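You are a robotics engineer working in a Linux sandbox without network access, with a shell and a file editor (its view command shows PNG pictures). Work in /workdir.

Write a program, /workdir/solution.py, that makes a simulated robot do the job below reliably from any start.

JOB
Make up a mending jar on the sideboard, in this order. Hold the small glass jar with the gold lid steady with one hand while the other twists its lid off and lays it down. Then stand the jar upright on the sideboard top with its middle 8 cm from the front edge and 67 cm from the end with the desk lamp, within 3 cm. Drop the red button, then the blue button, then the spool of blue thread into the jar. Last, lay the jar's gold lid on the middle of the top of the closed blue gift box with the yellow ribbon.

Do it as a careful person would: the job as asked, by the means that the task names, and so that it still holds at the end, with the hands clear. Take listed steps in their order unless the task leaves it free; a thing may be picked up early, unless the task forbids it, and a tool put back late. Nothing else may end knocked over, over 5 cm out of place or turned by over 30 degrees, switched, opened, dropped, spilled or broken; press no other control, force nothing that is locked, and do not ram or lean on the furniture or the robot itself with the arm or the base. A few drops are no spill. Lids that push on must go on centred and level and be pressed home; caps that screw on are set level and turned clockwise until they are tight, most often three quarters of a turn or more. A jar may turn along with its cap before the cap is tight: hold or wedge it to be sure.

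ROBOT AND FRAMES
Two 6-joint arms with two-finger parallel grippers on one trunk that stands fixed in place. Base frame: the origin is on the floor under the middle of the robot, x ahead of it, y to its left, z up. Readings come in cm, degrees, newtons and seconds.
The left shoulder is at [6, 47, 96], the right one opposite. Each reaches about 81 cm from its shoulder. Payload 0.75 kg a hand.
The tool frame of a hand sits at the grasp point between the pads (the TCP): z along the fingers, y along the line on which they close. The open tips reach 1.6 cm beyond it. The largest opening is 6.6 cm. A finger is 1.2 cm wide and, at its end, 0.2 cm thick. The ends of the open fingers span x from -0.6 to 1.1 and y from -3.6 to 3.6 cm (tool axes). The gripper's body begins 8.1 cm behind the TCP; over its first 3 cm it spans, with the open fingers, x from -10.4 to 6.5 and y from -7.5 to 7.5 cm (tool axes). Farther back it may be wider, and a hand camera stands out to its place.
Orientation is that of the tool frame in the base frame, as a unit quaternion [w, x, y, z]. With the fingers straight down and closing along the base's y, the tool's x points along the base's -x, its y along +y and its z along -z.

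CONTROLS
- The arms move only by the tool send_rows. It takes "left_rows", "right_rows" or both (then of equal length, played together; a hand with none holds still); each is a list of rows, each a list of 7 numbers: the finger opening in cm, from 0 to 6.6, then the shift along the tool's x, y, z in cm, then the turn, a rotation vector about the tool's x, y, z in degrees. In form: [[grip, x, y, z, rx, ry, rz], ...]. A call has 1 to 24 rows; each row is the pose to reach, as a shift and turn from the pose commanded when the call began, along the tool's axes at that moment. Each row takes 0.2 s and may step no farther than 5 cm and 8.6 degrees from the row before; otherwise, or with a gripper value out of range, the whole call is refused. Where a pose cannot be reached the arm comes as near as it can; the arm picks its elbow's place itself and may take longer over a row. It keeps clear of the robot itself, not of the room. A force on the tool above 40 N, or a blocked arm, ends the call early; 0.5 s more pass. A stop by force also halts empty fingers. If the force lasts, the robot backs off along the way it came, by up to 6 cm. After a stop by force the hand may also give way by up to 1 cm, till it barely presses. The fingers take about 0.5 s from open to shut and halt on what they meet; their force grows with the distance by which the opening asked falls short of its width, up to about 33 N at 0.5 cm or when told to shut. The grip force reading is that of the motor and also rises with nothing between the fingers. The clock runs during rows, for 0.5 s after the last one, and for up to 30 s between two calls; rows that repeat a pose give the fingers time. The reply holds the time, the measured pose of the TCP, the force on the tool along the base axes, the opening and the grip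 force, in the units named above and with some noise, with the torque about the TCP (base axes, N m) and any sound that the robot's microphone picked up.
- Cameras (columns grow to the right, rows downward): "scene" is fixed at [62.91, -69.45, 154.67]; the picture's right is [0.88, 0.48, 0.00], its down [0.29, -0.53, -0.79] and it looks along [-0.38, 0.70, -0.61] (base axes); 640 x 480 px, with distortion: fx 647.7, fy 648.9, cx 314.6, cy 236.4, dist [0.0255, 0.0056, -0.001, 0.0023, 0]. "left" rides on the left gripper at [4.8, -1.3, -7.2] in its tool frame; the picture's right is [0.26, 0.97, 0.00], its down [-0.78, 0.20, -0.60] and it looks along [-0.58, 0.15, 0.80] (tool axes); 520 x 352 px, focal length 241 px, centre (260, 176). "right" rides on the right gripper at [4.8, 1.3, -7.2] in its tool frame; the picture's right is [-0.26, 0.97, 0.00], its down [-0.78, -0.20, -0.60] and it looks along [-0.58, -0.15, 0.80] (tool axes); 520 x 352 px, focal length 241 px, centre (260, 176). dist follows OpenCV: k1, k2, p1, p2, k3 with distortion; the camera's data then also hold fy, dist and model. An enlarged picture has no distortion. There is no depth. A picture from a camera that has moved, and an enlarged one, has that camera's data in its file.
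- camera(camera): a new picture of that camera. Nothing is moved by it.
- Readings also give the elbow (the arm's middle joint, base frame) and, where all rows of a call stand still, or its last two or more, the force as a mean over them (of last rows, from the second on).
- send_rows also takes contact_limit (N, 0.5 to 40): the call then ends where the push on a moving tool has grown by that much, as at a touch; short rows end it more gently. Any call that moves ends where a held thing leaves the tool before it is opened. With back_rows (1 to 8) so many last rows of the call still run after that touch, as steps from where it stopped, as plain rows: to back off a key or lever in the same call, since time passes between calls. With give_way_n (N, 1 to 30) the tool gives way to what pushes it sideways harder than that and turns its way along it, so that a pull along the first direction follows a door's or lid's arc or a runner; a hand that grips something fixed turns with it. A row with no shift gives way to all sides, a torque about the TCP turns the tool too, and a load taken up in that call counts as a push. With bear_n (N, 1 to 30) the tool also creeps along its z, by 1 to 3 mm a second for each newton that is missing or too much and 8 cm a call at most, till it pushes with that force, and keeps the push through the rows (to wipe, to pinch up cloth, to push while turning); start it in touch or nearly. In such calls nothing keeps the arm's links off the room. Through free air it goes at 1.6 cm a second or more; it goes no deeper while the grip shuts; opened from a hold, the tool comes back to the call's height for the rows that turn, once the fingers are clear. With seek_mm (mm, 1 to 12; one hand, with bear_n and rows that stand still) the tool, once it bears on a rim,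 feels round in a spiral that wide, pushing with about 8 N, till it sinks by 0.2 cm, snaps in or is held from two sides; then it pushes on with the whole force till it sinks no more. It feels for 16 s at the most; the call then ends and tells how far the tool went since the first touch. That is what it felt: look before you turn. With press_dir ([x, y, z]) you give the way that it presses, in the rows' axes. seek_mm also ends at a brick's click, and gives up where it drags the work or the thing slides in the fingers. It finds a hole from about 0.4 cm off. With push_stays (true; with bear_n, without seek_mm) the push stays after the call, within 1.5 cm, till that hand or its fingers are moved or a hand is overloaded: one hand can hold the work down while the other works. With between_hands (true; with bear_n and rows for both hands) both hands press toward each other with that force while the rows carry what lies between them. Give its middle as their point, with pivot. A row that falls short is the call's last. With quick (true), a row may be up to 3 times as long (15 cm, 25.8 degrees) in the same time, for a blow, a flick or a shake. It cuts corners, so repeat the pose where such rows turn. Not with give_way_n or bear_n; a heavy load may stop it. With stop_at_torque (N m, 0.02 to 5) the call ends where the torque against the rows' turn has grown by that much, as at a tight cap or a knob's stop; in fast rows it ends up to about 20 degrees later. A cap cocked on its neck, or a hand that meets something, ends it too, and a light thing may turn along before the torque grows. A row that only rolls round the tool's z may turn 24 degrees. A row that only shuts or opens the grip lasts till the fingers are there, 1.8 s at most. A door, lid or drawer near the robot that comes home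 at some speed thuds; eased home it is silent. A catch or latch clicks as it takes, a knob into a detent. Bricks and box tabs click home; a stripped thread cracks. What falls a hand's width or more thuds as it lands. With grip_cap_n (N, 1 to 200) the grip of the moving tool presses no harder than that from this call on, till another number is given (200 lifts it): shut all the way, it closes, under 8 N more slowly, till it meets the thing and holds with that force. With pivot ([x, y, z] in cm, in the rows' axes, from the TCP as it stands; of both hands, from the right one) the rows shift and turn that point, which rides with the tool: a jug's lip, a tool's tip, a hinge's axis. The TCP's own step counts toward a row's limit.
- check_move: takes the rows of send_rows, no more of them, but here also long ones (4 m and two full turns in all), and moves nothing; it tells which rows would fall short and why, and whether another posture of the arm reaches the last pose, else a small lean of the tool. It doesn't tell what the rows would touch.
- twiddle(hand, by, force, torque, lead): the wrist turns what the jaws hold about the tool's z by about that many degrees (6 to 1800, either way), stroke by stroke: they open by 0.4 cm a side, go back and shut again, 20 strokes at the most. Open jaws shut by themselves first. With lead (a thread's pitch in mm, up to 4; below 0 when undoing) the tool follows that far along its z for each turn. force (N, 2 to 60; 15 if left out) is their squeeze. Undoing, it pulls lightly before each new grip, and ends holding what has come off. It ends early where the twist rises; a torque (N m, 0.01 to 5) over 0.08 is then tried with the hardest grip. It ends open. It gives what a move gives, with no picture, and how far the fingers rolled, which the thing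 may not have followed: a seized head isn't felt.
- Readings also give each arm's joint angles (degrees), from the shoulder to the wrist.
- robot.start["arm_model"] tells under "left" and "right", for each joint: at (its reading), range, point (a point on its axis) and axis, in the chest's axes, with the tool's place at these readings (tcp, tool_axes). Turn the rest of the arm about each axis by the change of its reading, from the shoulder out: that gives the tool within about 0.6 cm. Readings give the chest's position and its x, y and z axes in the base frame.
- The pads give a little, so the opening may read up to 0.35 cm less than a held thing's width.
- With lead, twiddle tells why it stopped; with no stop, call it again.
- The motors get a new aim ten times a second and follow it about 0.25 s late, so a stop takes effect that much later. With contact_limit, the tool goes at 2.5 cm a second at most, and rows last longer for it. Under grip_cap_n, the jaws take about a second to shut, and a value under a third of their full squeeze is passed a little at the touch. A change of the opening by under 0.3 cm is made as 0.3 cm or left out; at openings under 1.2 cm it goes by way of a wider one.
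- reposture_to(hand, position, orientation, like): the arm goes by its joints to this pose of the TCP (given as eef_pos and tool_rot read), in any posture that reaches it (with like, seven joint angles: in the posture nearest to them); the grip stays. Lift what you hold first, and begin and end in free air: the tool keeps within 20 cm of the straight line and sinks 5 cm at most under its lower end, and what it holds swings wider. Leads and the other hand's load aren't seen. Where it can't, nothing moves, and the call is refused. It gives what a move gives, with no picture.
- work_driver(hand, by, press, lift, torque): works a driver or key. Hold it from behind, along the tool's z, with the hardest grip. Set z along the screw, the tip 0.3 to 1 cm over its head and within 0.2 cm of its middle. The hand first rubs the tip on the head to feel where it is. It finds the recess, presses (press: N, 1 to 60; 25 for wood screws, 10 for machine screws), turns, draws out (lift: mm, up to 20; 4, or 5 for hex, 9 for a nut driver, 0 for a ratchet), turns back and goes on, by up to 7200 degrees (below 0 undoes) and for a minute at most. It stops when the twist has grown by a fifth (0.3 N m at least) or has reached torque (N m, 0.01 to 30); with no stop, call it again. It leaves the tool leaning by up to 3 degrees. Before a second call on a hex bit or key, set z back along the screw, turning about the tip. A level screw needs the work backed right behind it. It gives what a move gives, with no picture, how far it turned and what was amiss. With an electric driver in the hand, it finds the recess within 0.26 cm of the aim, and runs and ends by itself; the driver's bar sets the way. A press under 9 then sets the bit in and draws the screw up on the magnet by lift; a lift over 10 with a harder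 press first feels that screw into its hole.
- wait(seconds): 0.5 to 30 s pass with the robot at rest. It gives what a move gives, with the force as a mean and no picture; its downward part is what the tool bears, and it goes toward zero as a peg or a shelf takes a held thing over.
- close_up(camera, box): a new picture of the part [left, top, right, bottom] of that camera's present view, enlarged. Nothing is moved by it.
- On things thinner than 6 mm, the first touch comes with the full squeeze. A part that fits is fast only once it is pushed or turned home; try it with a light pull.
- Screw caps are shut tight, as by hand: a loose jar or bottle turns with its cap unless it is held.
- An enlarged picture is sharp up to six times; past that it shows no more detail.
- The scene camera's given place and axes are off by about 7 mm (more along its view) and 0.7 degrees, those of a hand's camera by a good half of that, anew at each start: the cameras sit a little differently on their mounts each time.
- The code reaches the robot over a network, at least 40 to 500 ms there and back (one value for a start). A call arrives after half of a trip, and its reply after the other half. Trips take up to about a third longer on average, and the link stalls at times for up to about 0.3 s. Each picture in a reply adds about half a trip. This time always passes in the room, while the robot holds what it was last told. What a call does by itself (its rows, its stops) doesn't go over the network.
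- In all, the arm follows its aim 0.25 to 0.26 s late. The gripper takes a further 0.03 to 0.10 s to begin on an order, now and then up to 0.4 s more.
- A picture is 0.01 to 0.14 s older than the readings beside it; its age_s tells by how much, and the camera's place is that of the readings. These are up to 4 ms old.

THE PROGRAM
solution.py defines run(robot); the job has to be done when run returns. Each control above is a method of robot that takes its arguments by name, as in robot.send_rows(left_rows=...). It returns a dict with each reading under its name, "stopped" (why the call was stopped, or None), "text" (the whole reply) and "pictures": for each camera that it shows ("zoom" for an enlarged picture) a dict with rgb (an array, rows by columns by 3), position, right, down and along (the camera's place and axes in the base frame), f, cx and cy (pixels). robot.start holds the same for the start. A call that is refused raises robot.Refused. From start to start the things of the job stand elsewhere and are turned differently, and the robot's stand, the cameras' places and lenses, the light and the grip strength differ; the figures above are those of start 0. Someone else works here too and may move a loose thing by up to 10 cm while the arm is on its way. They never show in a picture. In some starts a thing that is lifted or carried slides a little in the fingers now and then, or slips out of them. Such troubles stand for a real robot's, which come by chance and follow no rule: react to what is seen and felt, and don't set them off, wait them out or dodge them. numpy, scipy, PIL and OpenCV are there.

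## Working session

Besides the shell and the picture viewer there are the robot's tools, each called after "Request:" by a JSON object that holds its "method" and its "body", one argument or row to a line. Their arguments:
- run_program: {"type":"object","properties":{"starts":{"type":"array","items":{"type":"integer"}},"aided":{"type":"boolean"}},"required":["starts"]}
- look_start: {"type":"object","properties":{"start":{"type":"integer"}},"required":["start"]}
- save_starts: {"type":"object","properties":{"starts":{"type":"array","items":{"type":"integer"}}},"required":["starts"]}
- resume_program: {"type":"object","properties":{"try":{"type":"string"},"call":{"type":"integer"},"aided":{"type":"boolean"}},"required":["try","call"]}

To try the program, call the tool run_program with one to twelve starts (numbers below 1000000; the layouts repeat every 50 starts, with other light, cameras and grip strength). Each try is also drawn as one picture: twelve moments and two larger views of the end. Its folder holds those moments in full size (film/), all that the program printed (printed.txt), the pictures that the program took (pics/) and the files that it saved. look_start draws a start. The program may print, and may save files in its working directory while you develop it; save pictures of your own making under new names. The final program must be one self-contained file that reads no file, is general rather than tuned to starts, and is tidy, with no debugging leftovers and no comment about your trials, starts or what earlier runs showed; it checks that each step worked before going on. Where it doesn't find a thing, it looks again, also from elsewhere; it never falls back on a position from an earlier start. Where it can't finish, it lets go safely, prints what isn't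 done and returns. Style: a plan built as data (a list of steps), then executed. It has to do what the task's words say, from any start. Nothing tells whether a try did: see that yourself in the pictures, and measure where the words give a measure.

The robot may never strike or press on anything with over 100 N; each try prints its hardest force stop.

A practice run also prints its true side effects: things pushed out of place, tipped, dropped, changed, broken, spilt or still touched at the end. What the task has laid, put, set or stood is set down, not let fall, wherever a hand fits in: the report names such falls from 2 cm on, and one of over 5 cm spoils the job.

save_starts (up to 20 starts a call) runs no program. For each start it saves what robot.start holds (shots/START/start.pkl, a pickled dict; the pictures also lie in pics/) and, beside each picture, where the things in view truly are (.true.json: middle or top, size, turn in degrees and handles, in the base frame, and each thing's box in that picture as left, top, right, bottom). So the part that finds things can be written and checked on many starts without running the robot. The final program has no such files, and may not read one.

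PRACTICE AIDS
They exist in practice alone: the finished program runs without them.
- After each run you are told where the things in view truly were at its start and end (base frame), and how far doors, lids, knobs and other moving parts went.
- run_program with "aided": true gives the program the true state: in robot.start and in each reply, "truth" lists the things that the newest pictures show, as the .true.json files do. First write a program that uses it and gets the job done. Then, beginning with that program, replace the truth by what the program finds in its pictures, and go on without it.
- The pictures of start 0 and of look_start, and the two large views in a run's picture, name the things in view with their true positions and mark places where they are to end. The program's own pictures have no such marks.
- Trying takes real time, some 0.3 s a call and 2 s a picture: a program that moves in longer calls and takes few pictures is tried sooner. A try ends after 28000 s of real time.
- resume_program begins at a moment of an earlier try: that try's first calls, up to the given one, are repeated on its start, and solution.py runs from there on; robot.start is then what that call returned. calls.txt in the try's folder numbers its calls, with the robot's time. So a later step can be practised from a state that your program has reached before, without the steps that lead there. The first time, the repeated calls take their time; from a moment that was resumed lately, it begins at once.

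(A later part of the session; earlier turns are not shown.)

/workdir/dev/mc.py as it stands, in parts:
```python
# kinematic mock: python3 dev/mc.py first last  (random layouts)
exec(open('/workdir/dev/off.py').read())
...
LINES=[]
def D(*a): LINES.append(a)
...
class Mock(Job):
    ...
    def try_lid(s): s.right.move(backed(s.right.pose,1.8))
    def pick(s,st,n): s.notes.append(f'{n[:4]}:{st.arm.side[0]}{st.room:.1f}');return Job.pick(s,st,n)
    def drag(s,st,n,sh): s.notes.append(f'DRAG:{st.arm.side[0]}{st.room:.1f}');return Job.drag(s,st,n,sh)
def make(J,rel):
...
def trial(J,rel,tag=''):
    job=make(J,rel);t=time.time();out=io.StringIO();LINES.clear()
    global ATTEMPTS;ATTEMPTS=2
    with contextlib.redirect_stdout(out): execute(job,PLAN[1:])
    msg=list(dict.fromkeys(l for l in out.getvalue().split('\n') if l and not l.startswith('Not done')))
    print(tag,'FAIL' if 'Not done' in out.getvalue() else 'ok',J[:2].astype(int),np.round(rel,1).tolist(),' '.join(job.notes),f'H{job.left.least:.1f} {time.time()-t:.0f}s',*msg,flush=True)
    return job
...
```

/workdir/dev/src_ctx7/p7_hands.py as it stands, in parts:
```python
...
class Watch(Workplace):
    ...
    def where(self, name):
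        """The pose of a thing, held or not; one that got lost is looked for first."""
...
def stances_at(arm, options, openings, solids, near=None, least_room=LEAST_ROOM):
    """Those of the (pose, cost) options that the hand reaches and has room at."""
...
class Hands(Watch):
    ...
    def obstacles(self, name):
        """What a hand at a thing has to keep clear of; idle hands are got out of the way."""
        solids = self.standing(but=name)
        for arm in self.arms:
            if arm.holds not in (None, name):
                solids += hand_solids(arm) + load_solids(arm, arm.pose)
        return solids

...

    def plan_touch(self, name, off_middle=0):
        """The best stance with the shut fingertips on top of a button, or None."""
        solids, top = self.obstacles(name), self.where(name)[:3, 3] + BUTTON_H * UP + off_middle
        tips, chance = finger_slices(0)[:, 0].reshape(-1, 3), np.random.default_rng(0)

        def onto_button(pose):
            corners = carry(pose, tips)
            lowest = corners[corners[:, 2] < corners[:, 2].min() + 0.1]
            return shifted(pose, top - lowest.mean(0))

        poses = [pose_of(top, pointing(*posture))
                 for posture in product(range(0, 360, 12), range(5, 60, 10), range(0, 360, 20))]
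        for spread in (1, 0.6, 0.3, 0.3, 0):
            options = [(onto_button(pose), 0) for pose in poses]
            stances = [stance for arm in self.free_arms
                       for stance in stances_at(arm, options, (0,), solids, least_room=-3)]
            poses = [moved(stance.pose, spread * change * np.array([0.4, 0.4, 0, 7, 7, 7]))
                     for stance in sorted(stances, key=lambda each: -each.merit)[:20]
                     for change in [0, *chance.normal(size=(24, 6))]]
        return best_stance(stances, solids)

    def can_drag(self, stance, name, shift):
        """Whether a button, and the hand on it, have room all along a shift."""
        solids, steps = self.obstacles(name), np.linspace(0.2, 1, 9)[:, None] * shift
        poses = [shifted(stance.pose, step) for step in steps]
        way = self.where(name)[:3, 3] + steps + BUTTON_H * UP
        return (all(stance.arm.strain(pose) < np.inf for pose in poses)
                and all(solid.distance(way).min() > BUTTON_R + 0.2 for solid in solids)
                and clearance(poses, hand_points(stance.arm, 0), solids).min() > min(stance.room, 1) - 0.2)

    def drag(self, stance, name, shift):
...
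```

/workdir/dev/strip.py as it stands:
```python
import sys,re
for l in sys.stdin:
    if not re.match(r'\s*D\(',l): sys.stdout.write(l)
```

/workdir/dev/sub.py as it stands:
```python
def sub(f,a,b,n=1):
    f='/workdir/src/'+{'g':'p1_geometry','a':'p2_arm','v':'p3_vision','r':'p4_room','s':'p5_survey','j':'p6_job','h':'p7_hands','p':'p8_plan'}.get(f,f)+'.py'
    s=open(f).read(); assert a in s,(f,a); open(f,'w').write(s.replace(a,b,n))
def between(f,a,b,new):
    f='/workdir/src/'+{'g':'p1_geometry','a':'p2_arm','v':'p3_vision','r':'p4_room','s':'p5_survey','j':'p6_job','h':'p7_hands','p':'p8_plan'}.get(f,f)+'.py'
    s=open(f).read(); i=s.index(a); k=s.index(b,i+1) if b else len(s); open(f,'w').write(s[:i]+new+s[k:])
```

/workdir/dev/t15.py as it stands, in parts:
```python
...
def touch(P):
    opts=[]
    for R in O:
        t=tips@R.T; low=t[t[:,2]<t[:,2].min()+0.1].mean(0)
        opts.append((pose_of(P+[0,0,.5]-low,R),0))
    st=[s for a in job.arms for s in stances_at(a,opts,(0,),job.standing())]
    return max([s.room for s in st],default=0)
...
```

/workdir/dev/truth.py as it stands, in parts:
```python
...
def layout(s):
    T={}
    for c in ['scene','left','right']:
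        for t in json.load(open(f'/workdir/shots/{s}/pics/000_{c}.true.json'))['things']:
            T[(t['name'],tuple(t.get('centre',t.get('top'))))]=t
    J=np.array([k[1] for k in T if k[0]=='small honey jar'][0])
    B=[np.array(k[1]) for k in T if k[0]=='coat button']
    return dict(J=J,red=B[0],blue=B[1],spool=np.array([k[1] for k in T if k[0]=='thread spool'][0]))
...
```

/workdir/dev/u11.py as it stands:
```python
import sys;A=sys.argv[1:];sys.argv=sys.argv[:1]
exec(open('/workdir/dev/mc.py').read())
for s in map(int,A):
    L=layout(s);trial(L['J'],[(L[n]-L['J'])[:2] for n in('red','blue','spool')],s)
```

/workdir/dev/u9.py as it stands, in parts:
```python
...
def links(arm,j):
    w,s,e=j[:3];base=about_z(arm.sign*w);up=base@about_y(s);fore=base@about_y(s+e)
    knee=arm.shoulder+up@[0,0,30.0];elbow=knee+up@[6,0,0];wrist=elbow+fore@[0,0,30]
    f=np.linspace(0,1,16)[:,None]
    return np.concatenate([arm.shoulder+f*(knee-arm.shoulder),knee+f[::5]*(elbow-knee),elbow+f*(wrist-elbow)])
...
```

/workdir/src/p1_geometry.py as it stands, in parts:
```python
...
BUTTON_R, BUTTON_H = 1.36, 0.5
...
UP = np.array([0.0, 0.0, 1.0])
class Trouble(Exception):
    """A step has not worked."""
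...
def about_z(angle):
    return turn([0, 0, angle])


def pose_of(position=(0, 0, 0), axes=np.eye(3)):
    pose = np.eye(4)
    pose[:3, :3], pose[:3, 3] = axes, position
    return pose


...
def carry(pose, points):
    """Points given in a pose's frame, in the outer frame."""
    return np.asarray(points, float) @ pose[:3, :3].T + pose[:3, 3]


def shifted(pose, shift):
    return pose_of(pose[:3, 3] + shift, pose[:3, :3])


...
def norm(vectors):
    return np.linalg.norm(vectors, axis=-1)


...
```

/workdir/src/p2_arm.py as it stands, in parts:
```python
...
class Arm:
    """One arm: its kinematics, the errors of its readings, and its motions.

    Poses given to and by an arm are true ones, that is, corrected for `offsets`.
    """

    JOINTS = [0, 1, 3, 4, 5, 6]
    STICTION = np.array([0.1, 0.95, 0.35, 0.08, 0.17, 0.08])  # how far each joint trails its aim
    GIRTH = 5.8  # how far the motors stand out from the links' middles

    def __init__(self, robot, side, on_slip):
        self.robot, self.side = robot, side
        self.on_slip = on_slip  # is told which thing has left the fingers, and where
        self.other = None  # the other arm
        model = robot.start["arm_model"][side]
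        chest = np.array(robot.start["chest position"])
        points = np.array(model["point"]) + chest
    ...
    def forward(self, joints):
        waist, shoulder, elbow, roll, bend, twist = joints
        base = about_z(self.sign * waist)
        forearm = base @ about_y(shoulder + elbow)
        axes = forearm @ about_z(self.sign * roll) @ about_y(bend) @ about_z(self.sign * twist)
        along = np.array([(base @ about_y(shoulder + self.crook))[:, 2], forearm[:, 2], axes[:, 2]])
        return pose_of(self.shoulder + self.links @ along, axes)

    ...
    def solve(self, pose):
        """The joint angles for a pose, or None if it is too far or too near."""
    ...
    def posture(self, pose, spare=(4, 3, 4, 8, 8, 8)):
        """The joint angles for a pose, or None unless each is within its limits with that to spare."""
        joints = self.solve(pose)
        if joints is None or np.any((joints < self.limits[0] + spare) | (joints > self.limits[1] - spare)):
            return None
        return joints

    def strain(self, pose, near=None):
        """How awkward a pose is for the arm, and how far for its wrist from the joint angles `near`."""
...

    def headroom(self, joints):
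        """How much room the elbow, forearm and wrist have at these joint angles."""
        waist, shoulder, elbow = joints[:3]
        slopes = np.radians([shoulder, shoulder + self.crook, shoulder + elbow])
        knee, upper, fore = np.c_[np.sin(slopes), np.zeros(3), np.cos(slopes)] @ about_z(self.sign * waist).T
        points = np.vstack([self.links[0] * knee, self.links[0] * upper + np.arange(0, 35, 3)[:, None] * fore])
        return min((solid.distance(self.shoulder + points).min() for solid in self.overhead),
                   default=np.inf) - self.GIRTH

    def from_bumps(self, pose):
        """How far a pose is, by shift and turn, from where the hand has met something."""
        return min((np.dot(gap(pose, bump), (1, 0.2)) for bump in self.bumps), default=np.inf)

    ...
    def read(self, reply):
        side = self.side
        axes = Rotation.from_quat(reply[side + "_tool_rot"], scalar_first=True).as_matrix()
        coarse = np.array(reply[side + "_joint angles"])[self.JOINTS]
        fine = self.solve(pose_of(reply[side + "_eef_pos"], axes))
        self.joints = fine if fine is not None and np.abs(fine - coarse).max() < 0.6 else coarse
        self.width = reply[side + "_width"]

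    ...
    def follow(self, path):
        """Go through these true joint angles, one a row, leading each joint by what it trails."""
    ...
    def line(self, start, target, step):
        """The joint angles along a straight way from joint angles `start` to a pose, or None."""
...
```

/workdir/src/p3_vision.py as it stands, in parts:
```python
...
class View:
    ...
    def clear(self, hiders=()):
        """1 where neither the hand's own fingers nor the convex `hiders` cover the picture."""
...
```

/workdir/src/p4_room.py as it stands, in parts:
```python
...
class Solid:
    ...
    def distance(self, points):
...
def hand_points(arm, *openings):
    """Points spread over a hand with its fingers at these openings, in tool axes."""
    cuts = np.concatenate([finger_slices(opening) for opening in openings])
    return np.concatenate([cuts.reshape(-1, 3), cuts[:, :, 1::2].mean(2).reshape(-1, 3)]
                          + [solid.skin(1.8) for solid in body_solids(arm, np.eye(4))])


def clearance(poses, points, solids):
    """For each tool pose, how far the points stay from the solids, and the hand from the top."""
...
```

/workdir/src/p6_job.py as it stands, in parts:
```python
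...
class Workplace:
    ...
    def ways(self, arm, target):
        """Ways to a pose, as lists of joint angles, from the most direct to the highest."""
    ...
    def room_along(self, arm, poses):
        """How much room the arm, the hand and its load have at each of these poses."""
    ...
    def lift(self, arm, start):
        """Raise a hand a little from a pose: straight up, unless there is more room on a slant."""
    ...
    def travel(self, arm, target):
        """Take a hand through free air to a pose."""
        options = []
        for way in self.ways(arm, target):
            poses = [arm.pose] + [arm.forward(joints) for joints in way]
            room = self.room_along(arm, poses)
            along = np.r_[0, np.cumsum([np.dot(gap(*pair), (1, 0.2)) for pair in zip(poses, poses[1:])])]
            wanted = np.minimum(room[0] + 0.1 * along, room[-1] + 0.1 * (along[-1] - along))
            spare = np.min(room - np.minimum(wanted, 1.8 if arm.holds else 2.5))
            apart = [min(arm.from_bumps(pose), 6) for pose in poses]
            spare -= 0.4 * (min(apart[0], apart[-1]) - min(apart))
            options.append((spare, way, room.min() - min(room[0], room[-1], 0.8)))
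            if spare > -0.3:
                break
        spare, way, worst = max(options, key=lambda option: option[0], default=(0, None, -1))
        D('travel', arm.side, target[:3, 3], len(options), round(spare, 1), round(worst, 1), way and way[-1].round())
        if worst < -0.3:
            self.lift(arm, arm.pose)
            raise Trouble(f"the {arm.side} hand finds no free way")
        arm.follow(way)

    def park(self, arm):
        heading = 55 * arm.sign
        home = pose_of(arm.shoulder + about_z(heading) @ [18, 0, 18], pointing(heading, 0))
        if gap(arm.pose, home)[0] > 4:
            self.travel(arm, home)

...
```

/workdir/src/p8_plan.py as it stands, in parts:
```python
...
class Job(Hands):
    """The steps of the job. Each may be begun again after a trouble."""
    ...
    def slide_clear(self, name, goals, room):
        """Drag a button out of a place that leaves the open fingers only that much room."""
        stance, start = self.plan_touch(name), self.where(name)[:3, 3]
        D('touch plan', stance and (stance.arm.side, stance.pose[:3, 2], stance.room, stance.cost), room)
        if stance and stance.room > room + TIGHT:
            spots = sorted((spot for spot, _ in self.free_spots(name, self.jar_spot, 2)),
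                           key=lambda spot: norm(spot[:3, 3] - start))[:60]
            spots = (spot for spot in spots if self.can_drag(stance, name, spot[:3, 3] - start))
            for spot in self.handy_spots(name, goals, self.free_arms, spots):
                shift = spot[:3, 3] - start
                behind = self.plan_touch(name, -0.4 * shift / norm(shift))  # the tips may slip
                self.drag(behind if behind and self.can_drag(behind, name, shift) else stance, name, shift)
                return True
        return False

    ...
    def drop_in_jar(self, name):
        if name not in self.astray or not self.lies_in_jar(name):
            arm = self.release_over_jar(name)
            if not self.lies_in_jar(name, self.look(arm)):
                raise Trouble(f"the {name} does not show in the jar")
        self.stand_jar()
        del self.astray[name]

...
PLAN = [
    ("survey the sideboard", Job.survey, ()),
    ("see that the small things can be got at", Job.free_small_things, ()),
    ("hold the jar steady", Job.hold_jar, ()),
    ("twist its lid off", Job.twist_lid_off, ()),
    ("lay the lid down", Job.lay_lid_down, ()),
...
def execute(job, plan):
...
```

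```bash
cd /workdir && python3 - <<'E'
import re
p='dev/mc.py';s=open(p).read()
s=s.replace("def pick(s,st,n): s.notes.append(f'{n[:4]}:{st.arm.side[0]}{st.room:.1f}');","def pick(s,st,n): s.notes.append(f'{n[:4]}:{st.arm.side[0]}{st.room:.1f}' if st else n[:4]+':NONE');")
s=s.replace("s.notes.append(f'DRAG:{st.arm.side[0]}{st.room:.1f}')","s.notes.append(f'DRAG:{st.arm.side[0]}{st.room:.1f}{np.round(sh[:2],1).tolist()}')")
open(p,'w').write(s)
E
cat > dev/u12.py <<'E'
# mock with a given girth: u12.py GIRTH layouts...
import sys;G=float(sys.argv[1]);A=sys.argv[2:];sys.argv=sys.argv[:1]
exec(open('/workdir/dev/mc.py').read())
Arm.GIRTH=G
for s in map(int,A):
    L=layout(s);trial(L['J'],[(L[n]-L['J'])[:2] for n in('red','blue','spool')],s)
    for l in LINES:
        if l[0] in('touch plan','ahead','pick'): print('    ',*l)
E
(python3 dev/u12.py 5.0 13 14 > /tmp/a.txt 2>&1 &  python3 dev/u12.py 0 13 14 > /tmp/b.txt 2>&1; wait); cut -c1-230 /tmp/a.txt; echo; cut -c1-230 /tmp/b.txt
```

```text
13 FAIL [40  8] [[11.2, -4.1], [-3.9, -21.2], [-14.0, -21.6]] clos:l1.6 jar:r1.2 DRAG:l1.6[2.7, 6.8] red :NONE red :NONE H1.3 139s drop the red button into the jar: no hand can get at the red button
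     ahead red button -inf
     ahead blue button 1.76
     ahead spool 3.04
     pick closed jar ('left', array([39.53,  8.  , 94.68]), np.float64(85.0), 6.6, np.float64(1.6), np.float64(0.9), array([-0.68,  0.  ,  0.74]))
     pick jar ('right', array([ 35.96, -10.21,  97.52]), np.float64(16.0), 6.6, np.float64(1.2), np.float64(-1.37), array([-0.16, -0.23,  0.96]))
     touch plan ('left', array([-0.24, -0.63, -0.74]), np.float64(1.6017872224593015), np.float64(0.7815054612244039)) -inf
     touch plan ('left', array([-0.08, -0.74, -0.67]), np.float64(1.5596965993747165), np.float64(0.21187405870184592)) -inf
     touch plan ('left', array([-0.08, -0.74, -0.67]), np.float64(1.5596965993747165), np.float64(0.21187405870184592)) -inf
14 ok [45 13] [[10.0, -4.2], [-13.3, -27.2], [-9.0, -21.1]] clos:l1.8 jar:r1.2 DRAG:l0.5[0.9, 11.9] DRAG:l0.5[0.9, 11.9] DRAG:l1.5[1.7, 6.4] DRAG:l1.6[0.1, 4.1] red :l0.5 blue:r4.7 spoo:r2.3 lid:r1.8 lid:l1.8 H1.7 118s drop the re
     ahead red button -inf
     ahead blue button 4.74
     ahead spool 2.32
     pick closed jar ('left', array([44.92, 13.47, 94.68]), np.float64(85.0), 6.6, np.float64(1.8), np.float64(1.29), array([-0.12,  0.67,  0.74]))
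     pick jar ('right', array([38.  , -9.27, 95.52]), np.float64(16.0), 6.6, np.float64(1.2), np.float64(-1.01), array([-0.27, -0.07,  0.96]))
     touch plan ('left', array([-0.24, -0.74, -0.62]), np.float64(0.665078666312314), np.float64(0.6602649645634366)) -inf
     touch plan ('left', array([-0.24, -0.74, -0.62]), np.float64(0.665078666312314), np.float64(0.6602649645634366)) -inf
     touch plan ('left', array([-0.28, -0.71, -0.65]), np.float64(1.5880469595462154), np.float64(0.846370227548654)) -inf
     touch plan ('left', array([-0.14, -0.68, -0.72]), np.float64(1.5956524491793216), np.float64(0.39305303181300233)) 0.16399515467271922
     pick red button ('left', array([56.13, 16.61, 81.27]), np.float64(44.0), 4.4, np.float64(0.5), np.float64(1.59), array([0.24, 0.65, 0.72]))
     pick blue button ('right', array([ 31.75, -14.13,  81.69]), np.float64(12.0), 4.4, np.float64(4.7), np.float64(0.13), array([-0.12, -0.17,  0.98]))
     pick spool ('right', array([36.09, -7.97, 84.59]), np.float64(12.0), 4.4, np.float64(2.3), np.float64(0.1), array([-0.12, -0.17,  0.98]))
     pick lid ('right', array([ 42.52, -20.85,  81.77]), np.float64(28.0), 6.6, np.float64(1.8), np.float64(1.06), array([-0.3 ,  0.36,  0.88]))
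     pick lid ('left', array([34.85,  7.71, 82.05]), np.float64(28.0), 6.6, np.float64(1.8), np.float64(0.79), array([-0.45,  0.12,  0.88]))

13 ok [40  8] [[11.2, -4.1], [-3.9, -21.2], [-14.0, -21.6]] clos:l1.6 jar:r1.2 DRAG:l1.6[3.7, 8.8] DRAG:l1.4[-0.2, 7.6] red :l0.6 red :l1.6 blue:r1.8 spoo:r3.0 lid:r1.6 H5.3 93s
     ahead red button -inf
     ahead blue button 1.76
     ahead spool 3.04
     pick closed jar ('left', array([39.53,  8.  , 94.68]), np.float64(85.0), 6.6, np.float64(1.6), np.float64(0.9), array([-0.68,  0.  ,  0.74]))
     pick jar ('right', array([ 35.96, -10.21,  97.52]), np.float64(16.0), 6.6, np.float64(1.2), np.float64(-1.37), array([-0.16, -0.23,  0.96]))
     touch plan ('left', array([-0.24, -0.63, -0.74]), np.float64(1.6017872224593015), np.float64(0.7815054612244039)) -inf
     touch plan ('left', array([-0.07, -0.75, -0.66]), np.float64(1.4735843480702044), np.float64(0.1767166918807966)) -inf
     pick red button ('left', array([52.39,  9.19, 81.33]), np.float64(40.0), 4.4, np.float64(0.6), np.float64(1.57), array([0.27, 0.58, 0.77]))
     pick red button ('left', array([29.91, 15.69, 81.72]), np.float64(16.0), 4.4, np.float64(1.6), np.float64(0.38), array([-0.18,  0.21,  0.96]))
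     pick blue button ('right', array([ 36.07, -12.89,  81.55]), np.float64(0.0), 4.4, np.float64(1.8), np.float64(0.22), array([ 0., -0.,  1.]))
     pick spool ('right', array([ 26.16, -13.33,  84.45]), np.float64(0.0), 4.4, np.float64(3.0), np.float64(0.05), array([-0., -0.,  1.]))
     pick lid ('right', array([ 37.79, -24.24,  82.04]), np.float64(36.0), 6.6, np.float64(1.6), np.float64(0.94), array([-0.51,  0.29,  0.81]))
14 ok [45 13] [[10.0, -4.2], [-13.3, -27.2], [-9.0, -21.1]] clos:l1.8 jar:r1.2 DRAG:l0.5[0.9, 11.9] DRAG:l1.5[1.7, 6.4] DRAG:l1.6[0.1, 4.1] red :l0.5 blue:r4.7 spoo:r2.3 lid:r1.8 lid:l1.8 H6.4 107s
     ahead red button -inf
     ahead blue button 4.74
     ahead spool 2.32
     pick closed jar ('left', array([44.92, 13.47, 94.68]), np.float64(85.0), 6.6, np.float64(1.8), np.float64(1.29), array([-0.12,  0.67,  0.74]))
     pick jar ('right', array([38.  , -9.27, 95.52]), np.float64(16.0), 6.6, np.float64(1.2), np.float64(-1.01), array([-0.27, -0.07,  0.96]))
     touch plan ('left', array([-0.24, -0.74, -0.62]), np.float64(0.665078666312314), np.float64(0.6602649645634366)) -inf
     touch plan ('left', array([-0.28, -0.71, -0.65]), np.float64(1.5880469595462154), np.float64(0.846370227548654)) -inf
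     touch plan ('left', array([-0.14, -0.68, -0.72]), np.float64(1.5956524491793216), np.float64(0.39305303181300233)) 0.16399515467271922
     pick red button ('left', array([56.13, 16.61, 81.27]), np.float64(44.0), 4.4, np.float64(0.5), np.float64(1.59), array([0.24, 0.65, 0.72]))
     pick blue button ('right', array([ 31.75, -14.13,  81.69]), np.float64(12.0), 4.4, np.float64(4.7), np.float64(0.13), array([-0.12, -0.17,  0.98]))
     pick spool ('right', array([36.09, -7.97, 84.59]), np.float64(12.0), 4.4, np.float64(2.3), np.float64(0.1), array([-0.12, -0.17,  0.98]))
     pick lid ('right', array([ 42.52, -20.85,  81.77]), np.float64(28.0), 6.6, np.float64(1.8), np.float64(1.06), array([-0.3 ,  0.36,  0.88]))
     pick lid ('left', array([34.85,  7.71, 82.05]), np.float64(28.0), 6.6, np.float64(1.8), np.float64(0.79), array([-0.45,  0.12,  0.88]))
```

```bash
cd /workdir && cat dev/sub.py && python3 - <<'E'
exec(open('dev/sub.py').read())
sub('a',"GIRTH = 5.8","GIRTH = 5.0")
between('a',"    def headroom(self, joints):","    def from_bumps(",'''    def headroom(self, joints):
        """How much room the elbow, forearm and wrist have at these joint angles."""
        waist, shoulder, elbow = joints[:3]
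        slopes = np.radians([shoulder, shoulder + self.crook, shoulder + elbow])
        knee, upper, fore = np.c_[np.sin(slopes), np.zeros(3), np.cos(slopes)]
        points = [self.links[0] * knee, *(self.links[0] * upper + np.arange(0, 35, 3)[:, None] * fore)]
        points = carry(pose_of(self.shoulder, about_z(self.sign * waist)), points)
        return min((solid.distance(points).min() for solid in self.overhead), default=np.inf) - self.GIRTH

''')
sub('h','''    def plan_touch(self, name, off_middle=0):
        """The best stance with the shut fingertips on top of a button, or None."""
        solids, top = self.obstacles(name), self.where(name)[:3, 3] + BUTTON_H * UP + off_middle
''','''    def plan_touch(self, name, shift=0 * UP):
        """The best stance with the shut fingertips on a button that they are to shift, or None."""
        behind = -0.4 * shift / max(norm(shift), 1)  # the tips may slip
        solids, top = self.obstacles(name), self.where(name)[:3, 3] + BUTTON_H * UP + behind
''')
sub('h','''            options = [(onto_button(pose), 0) for pose in poses]
            stances = [stance for arm in self.free_arms
                       for stance in stances_at(arm, options, (0,), solids, least_room=-3)]
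''','''            poses, stances = [onto_button(pose) for pose in poses], []
            for arm in self.free_arms:
                options = [(pose, 0.3 * arm.strain(shifted(pose, shift))) for pose in poses]
                stances += stances_at(arm, options, (0,), solids, least_room=-3)
''')
between('h',"    def can_drag(","    def drag(",'''    def can_drag(self, stance, name, shift):
        """Whether a button, and the hand on it, have room all along a shift."""
        solids, steps = self.obstacles(name), np.linspace(0.2, 1, 9)[:, None] * shift
        poses = [shifted(stance.pose, step) for step in steps]
        way = self.where(name)[:3, 3] + steps + BUTTON_H * UP
        return (all(solid.distance(way).min() > BUTTON_R + 0.2 for solid in solids)
                and clearance(poses, hand_points(stance.arm, 0), solids).min() > min(stance.room, 1) - 0.2)

''')
sub('p','''                behind = self.plan_touch(name, -0.4 * shift / norm(shift))  # the tips may slip
                self.drag(behind if behind and self.can_drag(behind, name, shift) else stance, name, shift)
                return True
''','''                for touch in filter(None, (self.plan_touch(name, shift), stance)):
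                    reaches = touch.arm.line(touch.arm.solve(touch.pose), shifted(touch.pose, shift), 1.0)
                    if (reaches and touch.arm.strain(shifted(touch.pose, shift)) < np.inf
                            and self.can_drag(touch, name, shift)):
                        self.drag(touch, name, shift)
                        return True
''')
E
(python3 dev/u12.py 5.0 13 9 > /tmp/a.txt 2>&1 &  python3 dev/u12.py 5.0 14 22 > /tmp/b.txt 2>&1; wait); cut -c1-330 /tmp/a.txt | grep -v 'pick [cjbsl]\|ahead'; echo; cut -c1-330 /tmp/b.txt | grep -v 'pick [cjbsl]\|ahead'
```

```text
def sub(f,a,b,n=1):
    f='/workdir/src/'+{'g':'p1_geometry','a':'p2_arm','v':'p3_vision','r':'p4_room','s':'p5_survey','j':'p6_job','h':'p7_hands','p':'p8_plan'}.get(f,f)+'.py'
    s=open(f).read(); assert a in s,(f,a); open(f,'w').write(s.replace(a,b,n))
def between(f,a,b,new):
    f='/workdir/src/'+{'g':'p1_geometry','a':'p2_arm','v':'p3_vision','r':'p4_room','s':'p5_survey','j':'p6_job','h':'p7_hands','p':'p8_plan'}.get(f,f)+'.py'
    s=open(f).read(); i=s.index(a); k=s.index(b,i+1) if b else len(s); open(f,'w').write(s[:i]+new+s[k:])
13 ok [40  8] [[11.2, -4.1], [-3.9, -21.2], [-14.0, -21.6]] clos:l1.6 jar:r1.2 DRAG:l1.6[2.7, 6.8] DRAG:l1.3[-0.2, 7.5] red :l0.7 red :l1.6 blue:r1.8 spoo:r3.0 lid:r1.6 H0.0 105s
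     touch plan ('left', array([-0.24, -0.64, -0.73]), np.float64(1.6275162237616945), np.float64(1.0187802018892773)) -inf
     touch plan ('left', array([-0.08, -0.74, -0.67]), np.float64(1.5343375077212755), np.float64(0.26696269201019596)) -inf
     pick red button ('left', array([52.37,  9.24, 81.33]), np.float64(40.0), 4.4, np.float64(0.7), np.float64(1.56), array([0.27, 0.58, 0.77]))
     pick red button ('left', array([29.91, 15.69, 81.72]), np.float64(16.0), 4.4, np.float64(1.6), np.float64(0.38), array([-0.18,  0.21,  0.96]))
9 ok [40 18] [[12.1, -9.1], [-3.5, -32.4], [0.3, -24.8]] clos:l1.6 jar:r1.2 red :l0.5 blue:r1.7 spoo:l1.1 lid:r1.7 lid:l2.0 H9.0 32s
     pick red button ('left', array([52.16,  8.74, 81.65]), np.float64(8.0), 4.4, np.float64(0.5), np.float64(0.58), array([-0.05,  0.13,  0.99]))

14 ok [45 13] [[10.0, -4.2], [-13.3, -27.2], [-9.0, -21.1]] clos:l1.8 jar:r1.2 DRAG:l0.5[0.9, 11.9] DRAG:l0.5[0.9, 11.9] DRAG:l1.5[1.7, 6.4] DRAG:l1.6[0.1, 4.1] red :l0.5 blue:r4.7 spoo:r2.3 lid:r1.8 lid:l1.8 H1.6 127s drop the red button into the jar: the left hand finds no free way
     touch plan ('left', array([-0.24, -0.74, -0.63]), np.float64(0.6773808099962366), np.float64(0.8608536081382432)) -inf
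     touch plan ('left', array([-0.24, -0.74, -0.63]), np.float64(0.6773808099962366), np.float64(0.8608536081382432)) -inf
     touch plan ('left', array([-0.28, -0.72, -0.63]), np.float64(1.6166861827231402), np.float64(1.1062658825369205)) -inf
     touch plan ('left', array([-0.14, -0.68, -0.72]), np.float64(1.6228953521910021), np.float64(0.5354858231921599)) 0.1639951546727138
     pick red button ('left', array([56.13, 16.61, 81.27]), np.float64(44.0), 4.4, np.float64(0.5), np.float64(1.59), array([0.24, 0.65, 0.72]))
22 ok [40 18] [[12.0, -8.4], [-4.7, -23.8], [-13.6, -27.3]] clos:l1.6 jar:r1.2 red :l0.9 blue:r1.9 spoo:l3.1 lid:r1.6 lid:l2.0 H9.0 29s
     pick red button ('left', array([52.09,  9.6 , 81.69]), np.float64(12.0), 3.6, np.float64(0.9), np.float64(0.73), array([-0.21, -0.  ,  0.98]))
```

```bash
cd /workdir && cat > dev/u13.py <<'E'
import sys;A=sys.argv[1:];sys.argv=sys.argv[:1]
exec(open('/workdir/dev/mc.py').read())
L=layout(int(A[0]));job=make(L['J'],[(L[n]-L['J'])[:2] for n in('red','blue','spool')])
ATTEMPTS=1
with contextlib.redirect_stdout(io.StringIO()): execute(job,PLAN[1:6])
LINES.clear()
old=Job.travel
def tr(s,arm,target):
    n=len(LINES);p0=arm.pose
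    try: old(s,arm,target)
    except Trouble:
        print('from',p0[:3,3],arm.true_joints,'to',target[:3,3],target[:3,2],arm.posture(target))
        for k,way in enumerate(s.ways(arm,target)):
            poses=[arm.forward(j) for j in way];r=s.room_along(arm,poses);i=r.argmin()
            if k<30: print(k,len(way),i,r.min().round(1),round(arm.headroom(way[i]),1),poses[i][:3,3])
        raise
Mock.travel=tr
try: job.drop_in_jar('red button')
except Trouble as t: print(t)
for l in LINES:
    if l[0] in('travel',): print(*l)
E
python3 dev/u13.py 14 2>&1 | cut -c1-200
```

```text
from [ 16.32  32.25 114.02] [ 55.   -30.19  98.61  -0.   111.58  -0.  ] to [56.29 12.29 87.97] [-0.24 -0.75 -0.61] [19.64 60.17 40.47 52.96 81.97 32.16]
0 28 27 0.7 5.7 [56.29 12.29 87.97]
1 29 24 0.6 6.1 [53.26 12.79 91.27]
2 29 28 0.7 5.7 [56.29 12.29 87.97]
3 29 28 0.7 5.7 [56.29 12.29 87.97]
4 33 28 0.3 6.6 [53.07 12.14 91.04]
5 34 29 0.6 6.1 [53.43 12.8  91.25]
6 30 29 0.7 5.7 [56.29 12.29 87.97]
7 31 25 0.6 1.8 [56.38 20.17 93.48]
8 33 32 0.7 5.7 [56.29 12.29 87.97]
9 31 25 0.6 1.8 [56.38 20.17 93.48]
10 34 33 0.7 5.7 [56.29 12.29 87.97]
11 31 30 0.7 5.7 [56.29 12.29 87.97]
12 31 25 0.6 1.8 [56.38 20.17 93.48]
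13 31 25 0.6 1.8 [56.38 20.17 93.48]
14 34 33 0.7 5.7 [56.29 12.29 87.97]
15 35 29 0.6 1.8 [56.38 20.17 93.48]
16 35 29 0.6 1.8 [56.38 20.17 93.48]
17 32 31 0.7 5.7 [56.29 12.29 87.97]
18 31 30 0.7 5.7 [56.29 12.29 87.97]
19 35 24 -3.1 -2.2 [56.39 27.48 98.98]
20 35 34 0.7 5.7 [56.29 12.29 87.97]
21 35 29 0.6 1.8 [56.38 20.17 93.48]
22 35 24 -3.1 -2.2 [56.39 27.48 98.98]
23 35 29 0.6 1.8 [56.38 20.17 93.48]
24 32 31 0.7 5.7 [56.29 12.29 87.97]
25 35 24 -3.1 -2.2 [56.39 27.48 98.98]
26 33 32 0.7 5.7 [56.29 12.29 87.97]
27 34 33 0.7 5.7 [56.29 12.29 87.97]
28 35 24 -3.1 -2.2 [56.39 27.48 98.98]
29 35 34 0.7 5.7 [56.29 12.29 87.97]
the left hand finds no free way
travel right [ 16.32 -32.27 114.02] 1 0.9 2.6 [ 55. -31. 103.   0. 108.   0.]
travel left [56.29 12.29 87.97] 68 -0.6 -0.3 [20. 60. 40. 53. 82. 32.]
```

```bash
cd /workdir && python3 - <<'E'
exec(open('dev/sub.py').read())
between('j',"            options.append((spare, way, room.min()","    def park(",'''            if room.min() > min(room[0], room[-1], 0.8) - 0.3:
                options.append((spare, way))
                if spare > -0.3:
                    break
        if not options:
            self.lift(arm, arm.pose)
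            raise Trouble(f"the {arm.side} hand finds no free way")
        spare, way = max(options, key=lambda option: option[0])
        D('travel', arm.side, target[:3, 3], len(options), round(spare, 1), way[-1].round())
        arm.follow(way)

''')
sub('p','''                    reaches = touch.arm.line(touch.arm.solve(touch.pose), shifted(touch.pose, shift), 1.0)
                    if (reaches and touch.arm.strain(shifted(touch.pose, shift)) < np.inf
                            and self.can_drag(touch, name, shift)):
''','''                    reaches = touch.arm.strain(shifted(touch.pose, shift)) < np.inf
                    if reaches and self.can_drag(touch, name, shift):
''')
E
(timeout 560 python3 dev/u11.py 14 23 25 0 1 3 5 7 8 16 19 26 2 21 28 27 29 > /tmp/a.txt 2>&1 &  timeout 560 python3 dev/mc.py 300 318 > /tmp/b.txt 2>&1; wait); cut -c1-330 /tmp/a.txt; echo; cut -c1-330 /tmp/b.txt
```

```text
14 ok [45 13] [[10.0, -4.2], [-13.3, -27.2], [-9.0, -21.1]] clos:l1.8 jar:r1.2 DRAG:l0.5[0.9, 11.9] DRAG:l1.5[1.7, 6.4] DRAG:l1.6[0.1, 4.1] red :l0.5 blue:r4.7 spoo:r2.3 lid:r1.8 lid:l1.8 H1.4 122s
23 ok [45 13] [[-10.5, -5.9], [1.2, -20.1], [-3.8, -25.5]] clos:l1.8 jar:r1.2 red :l1.7 blue:r1.3 spoo:r2.2 lid:r1.8 lid:l1.8 H3.5 31s
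25 ok [50 13] [[-1.4, -11.2], [-0.3, -16.4], [-9.1, -23.8]] red :r1.6 clos:l1.8 jar:r1.2 red :l1.6 blue:r0.7 spoo:r4.7 lid:r1.7 lid:l1.8 H3.9 31s
0 ok [50 13] [[-14.4, -13.2], [-8.4, -20.3], [-4.4, -29.4]] clos:l1.8 jar:r1.2 red :l1.7 blue:r1.7 spoo:r4.3 lid:r2.1 lid:l1.8 H3.9 27s
1 ok [45 13] [[-14.5, -11.8], [0.9, -12.4], [-2.4, -29.1]] blue:r1.5 clos:l1.8 jar:r1.2 red :r1.6 blue:l1.7 spoo:r3.3 lid:r1.6 lid:l1.8 H3.5 38s
3 ok [50 13] [[0.9, -10.0], [0.1, -27.0], [0.4, -17.5]] clos:l1.8 jar:r1.2 red :r0.4 blue:r1.5 spoo:r1.6 lid:r2.0 lid:l1.8 H3.9 23s
5 ok [45  3] [[1.5, -13.9], [-14.2, -18.4], [-0.8, -23.3]] red :r1.5 clos:l1.6 jar:r1.1 red :r1.7 blue:r1.7 spoo:r1.6 lid:r1.7 H9.0 32s
7 ok [45  8] [[-2.9, -24.7], [-1.6, -13.4], [-5.5, -29.8]] blue:r2.0 clos:l1.6 jar:r1.2 red :r1.3 blue:l2.2 spoo:r3.4 lid:r1.8 H9.0 34s
8 ok [40 13] [[-2.6, -11.9], [-3.3, -33.4], [-1.0, -21.7]] red :r1.6 clos:l1.6 jar:r1.2 red :l1.6 blue:r1.8 spoo:r1.6 lid:r1.8 H9.0 36s
16 ok [45 18] [[-1.1, -10.8], [-3.1, -30.7], [-6.9, -22.6]] red :r2.0 clos:l1.6 jar:r1.2 red :r1.6 blue:r3.6 spoo:r3.1 lid:r1.8 lid:l1.8 H9.0 41s
19 ok [50 13] [[-3.1, -25.3], [-0.5, -13.1], [-14.6, -12.3]] blue:r1.8 clos:l1.8 jar:r1.2 red :r1.7 blue:r3.9 spoo:l1.8 lid:r2.1 lid:l1.8 H3.9 40s
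26 ok [50  8] [[0.7, -25.6], [1.5, -15.1], [-4.1, -30.1]] clos:l1.6 jar:r1.2 red :r1.0 blue:r1.3 spoo:r2.7 lid:r2.1 lid:l1.8 H9.0 23s
2 ok [40 13] [[1.3, -26.3], [-0.2, -18.1], [-10.1, -24.4]] clos:l1.6 jar:r1.2 red :r1.1 blue:r1.6 spoo:r5.0 lid:r1.7 H9.0 28s
21 ok [45 13] [[-14.9, -11.7], [0.3, -26.6], [-1.8, -20.5]] clos:l1.8 jar:r1.2 red :l1.9 blue:r1.3 spoo:r2.2 lid:r2.0 lid:l1.8 H3.5 32s

300 ok [45 13] [[9.6, -5.3], [1.8, -26.2], [-13.0, -21.2]] clos:l1.8 jar:r1.2 DRAG:l0.1[1.3, 12.0] DRAG:l0.8[1.1, 7.6] DRAG:l1.6[1.7, 6.2] red :l0.7 blue:r1.2 spoo:r4.6 lid:r1.8 lid:l1.8 H1.5 125s
301 ok [50 13] [[-4.5, -27.9], [-14.6, -19.6], [-12.4, -27.8]] clos:l1.8 jar:r1.2 red :r1.7 blue:r1.8 spoo:r5.0 lid:r2.1 lid:l1.8 H3.9 28s
302 ok [50  8] [[-0.6, -25.5], [0.1, -16.3], [-11.3, -20.7]] clos:l1.6 jar:r1.2 red :r1.7 blue:r1.5 spoo:r2.5 lid:r1.7 H9.0 23s
303 ok [45 13] [[1.1, -20.3], [-2.6, -11.0], [-7.1, -31.3]] blue:r1.8 clos:l1.8 jar:r1.2 red :r1.5 blue:l1.7 spoo:r3.0 lid:r1.9 lid:l1.8 H3.5 38s
304 ok [45 13] [[-1.6, -10.9], [-5.8, -29.7], [-14.1, -12.4]] red :r1.5 clos:l1.8 jar:r1.2 red :r3.5 blue:r3.8 spoo:l1.7 lid:r1.6 lid:l1.9 H3.5 46s
305 ok [45  8] [[-2.7, -24.9], [1.9, -15.9], [-11.1, -17.7]] clos:l1.6 jar:r1.2 red :r1.6 blue:r1.1 spoo:r1.7 lid:r1.7 H9.0 26s
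306 ok [40 18] [[-13.0, -20.0], [-14.4, -14.5], [-13.4, -28.1]] clos:l1.6 jar:r1.2 red :r2.1 blue:l1.6 spoo:l3.2 lid:r1.6 lid:l2.4 H9.0 37s
307 ok [50  8] [[-0.6, -23.2], [-4.5, -28.9], [-10.1, -21.8]] clos:l1.6 jar:r1.2 red :r1.6 blue:r1.5 spoo:r2.3 lid:r1.9 H9.0 22s
308 ok [50 13] [[-0.8, -23.9], [-8.5, -21.4], [-4.0, -28.8]] clos:l1.8 jar:r1.2 red :r0.9 blue:r2.3 spoo:r4.0 lid:r2.1 lid:l1.8 H3.9 25s
309 ok [50 13] [[-9.9, -3.0], [-3.5, -21.5], [-6.7, -33.0]] clos:l1.8 jar:r1.2 red :l1.9 blue:r1.7 spoo:r2.5 lid:r2.1 lid:l1.8 H3.9 24s
310 ok [50 13] [[0.8, -16.8], [-3.5, -30.8], [-8.9, -19.2]] clos:l1.6 jar:r1.2 red :r1.1 blue:r1.6 spoo:r1.9 lid:r2.1 lid:l1.8 H9.0 25s
311 ok [40 18] [[-12.6, -9.7], [0.6, -13.4], [0.2, -21.7]] blue:r1.0 clos:l1.6 jar:r1.2 red :l1.6 blue:r2.8 spoo:l1.6 lid:r1.6 lid:l2.0 H9.0 44s
312 ok [50 13] [[0.6, -19.6], [-4.4, -22.2], [-14.4, -15.0]] clos:l1.6 jar:r1.2 red :r1.3 blue:r1.7 spoo:r1.7 lid:r2.2 lid:l1.9 H9.0 26s
313 ok [40 18] [[-1.3, -25.9], [-8.4, -24.7], [0.0, -34.2]] clos:l1.6 jar:r1.2 red :r1.7 blue:l2.2 spoo:r1.6 lid:r1.7 lid:l2.0 H9.0 32s
314 ok [40  8] [[-11.0, -4.1], [0.3, -26.1], [-6.7, -22.4]] clos:l1.6 jar:r1.2 red :r1.7 blue:r1.3 spoo:r1.6 lid:r2.0 H9.0 28s
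```

```bash
cd /workdir && cp -r src dev/src_ctx9 && dev/build.sh && python3 -c "import ast;ast.parse(open('solution.py').read())" && cat dev/build.sh dev/r.py
```

```text
2062 solution.py
#!/bin/bash
# build.sh [final | extra files]  -> solution.py
cd /workdir
if [ "$1" = final ]; then cat src/p*.py | python3 dev/strip.py > solution.py; else cat src/p*.py "$@" dev/hook.py > solution.py; fi
python3 -m py_compile solution.py && wc -l solution.py
# summary of runs: r.py NNN
import sys,glob,pickle,re,numpy as np
for d in sorted(glob.glob(f'/workdir/runs/{sys.argv[1]}_start*'),key=lambda d:int(d.split('start')[1])):
    L=open(d+'/dbg.txt').read().split('\n');step=''
    out=[]
    for l in L:
        if l.startswith('=='): step=l[3:18]
        if l.startswith(('TROUBLE','STOP','Traceback','MOVED','dragged','INJECT','recognise')): out.append(f'[{step}] '+l[:130])
    rooms=[(m[1][:4],m[2],float(m[3]),m[4]) for l in L if (m:=re.match(r"pick (.*) \('(.).*\d, np.float\d+\((.*?)\), np.float\d+\((.*)\), array",l))]
    weak=[f'{m[1]}:{m[2]}' for l in L if (m:=re.match(r"(?:spot|grasp) (.*?) \[.*\] (?:[\d.]+ )?(0\.[0-3]\d*) \[",l))]
    print(d.split('/')[-1],L[-2],' '.join(f'{a}:{b}{c}' for a,b,c,e in rooms),'| weak',*weak);[print('   ',o) for o in out[:int(sys.argv[2]) if len(sys.argv)>2 else 6]]
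```

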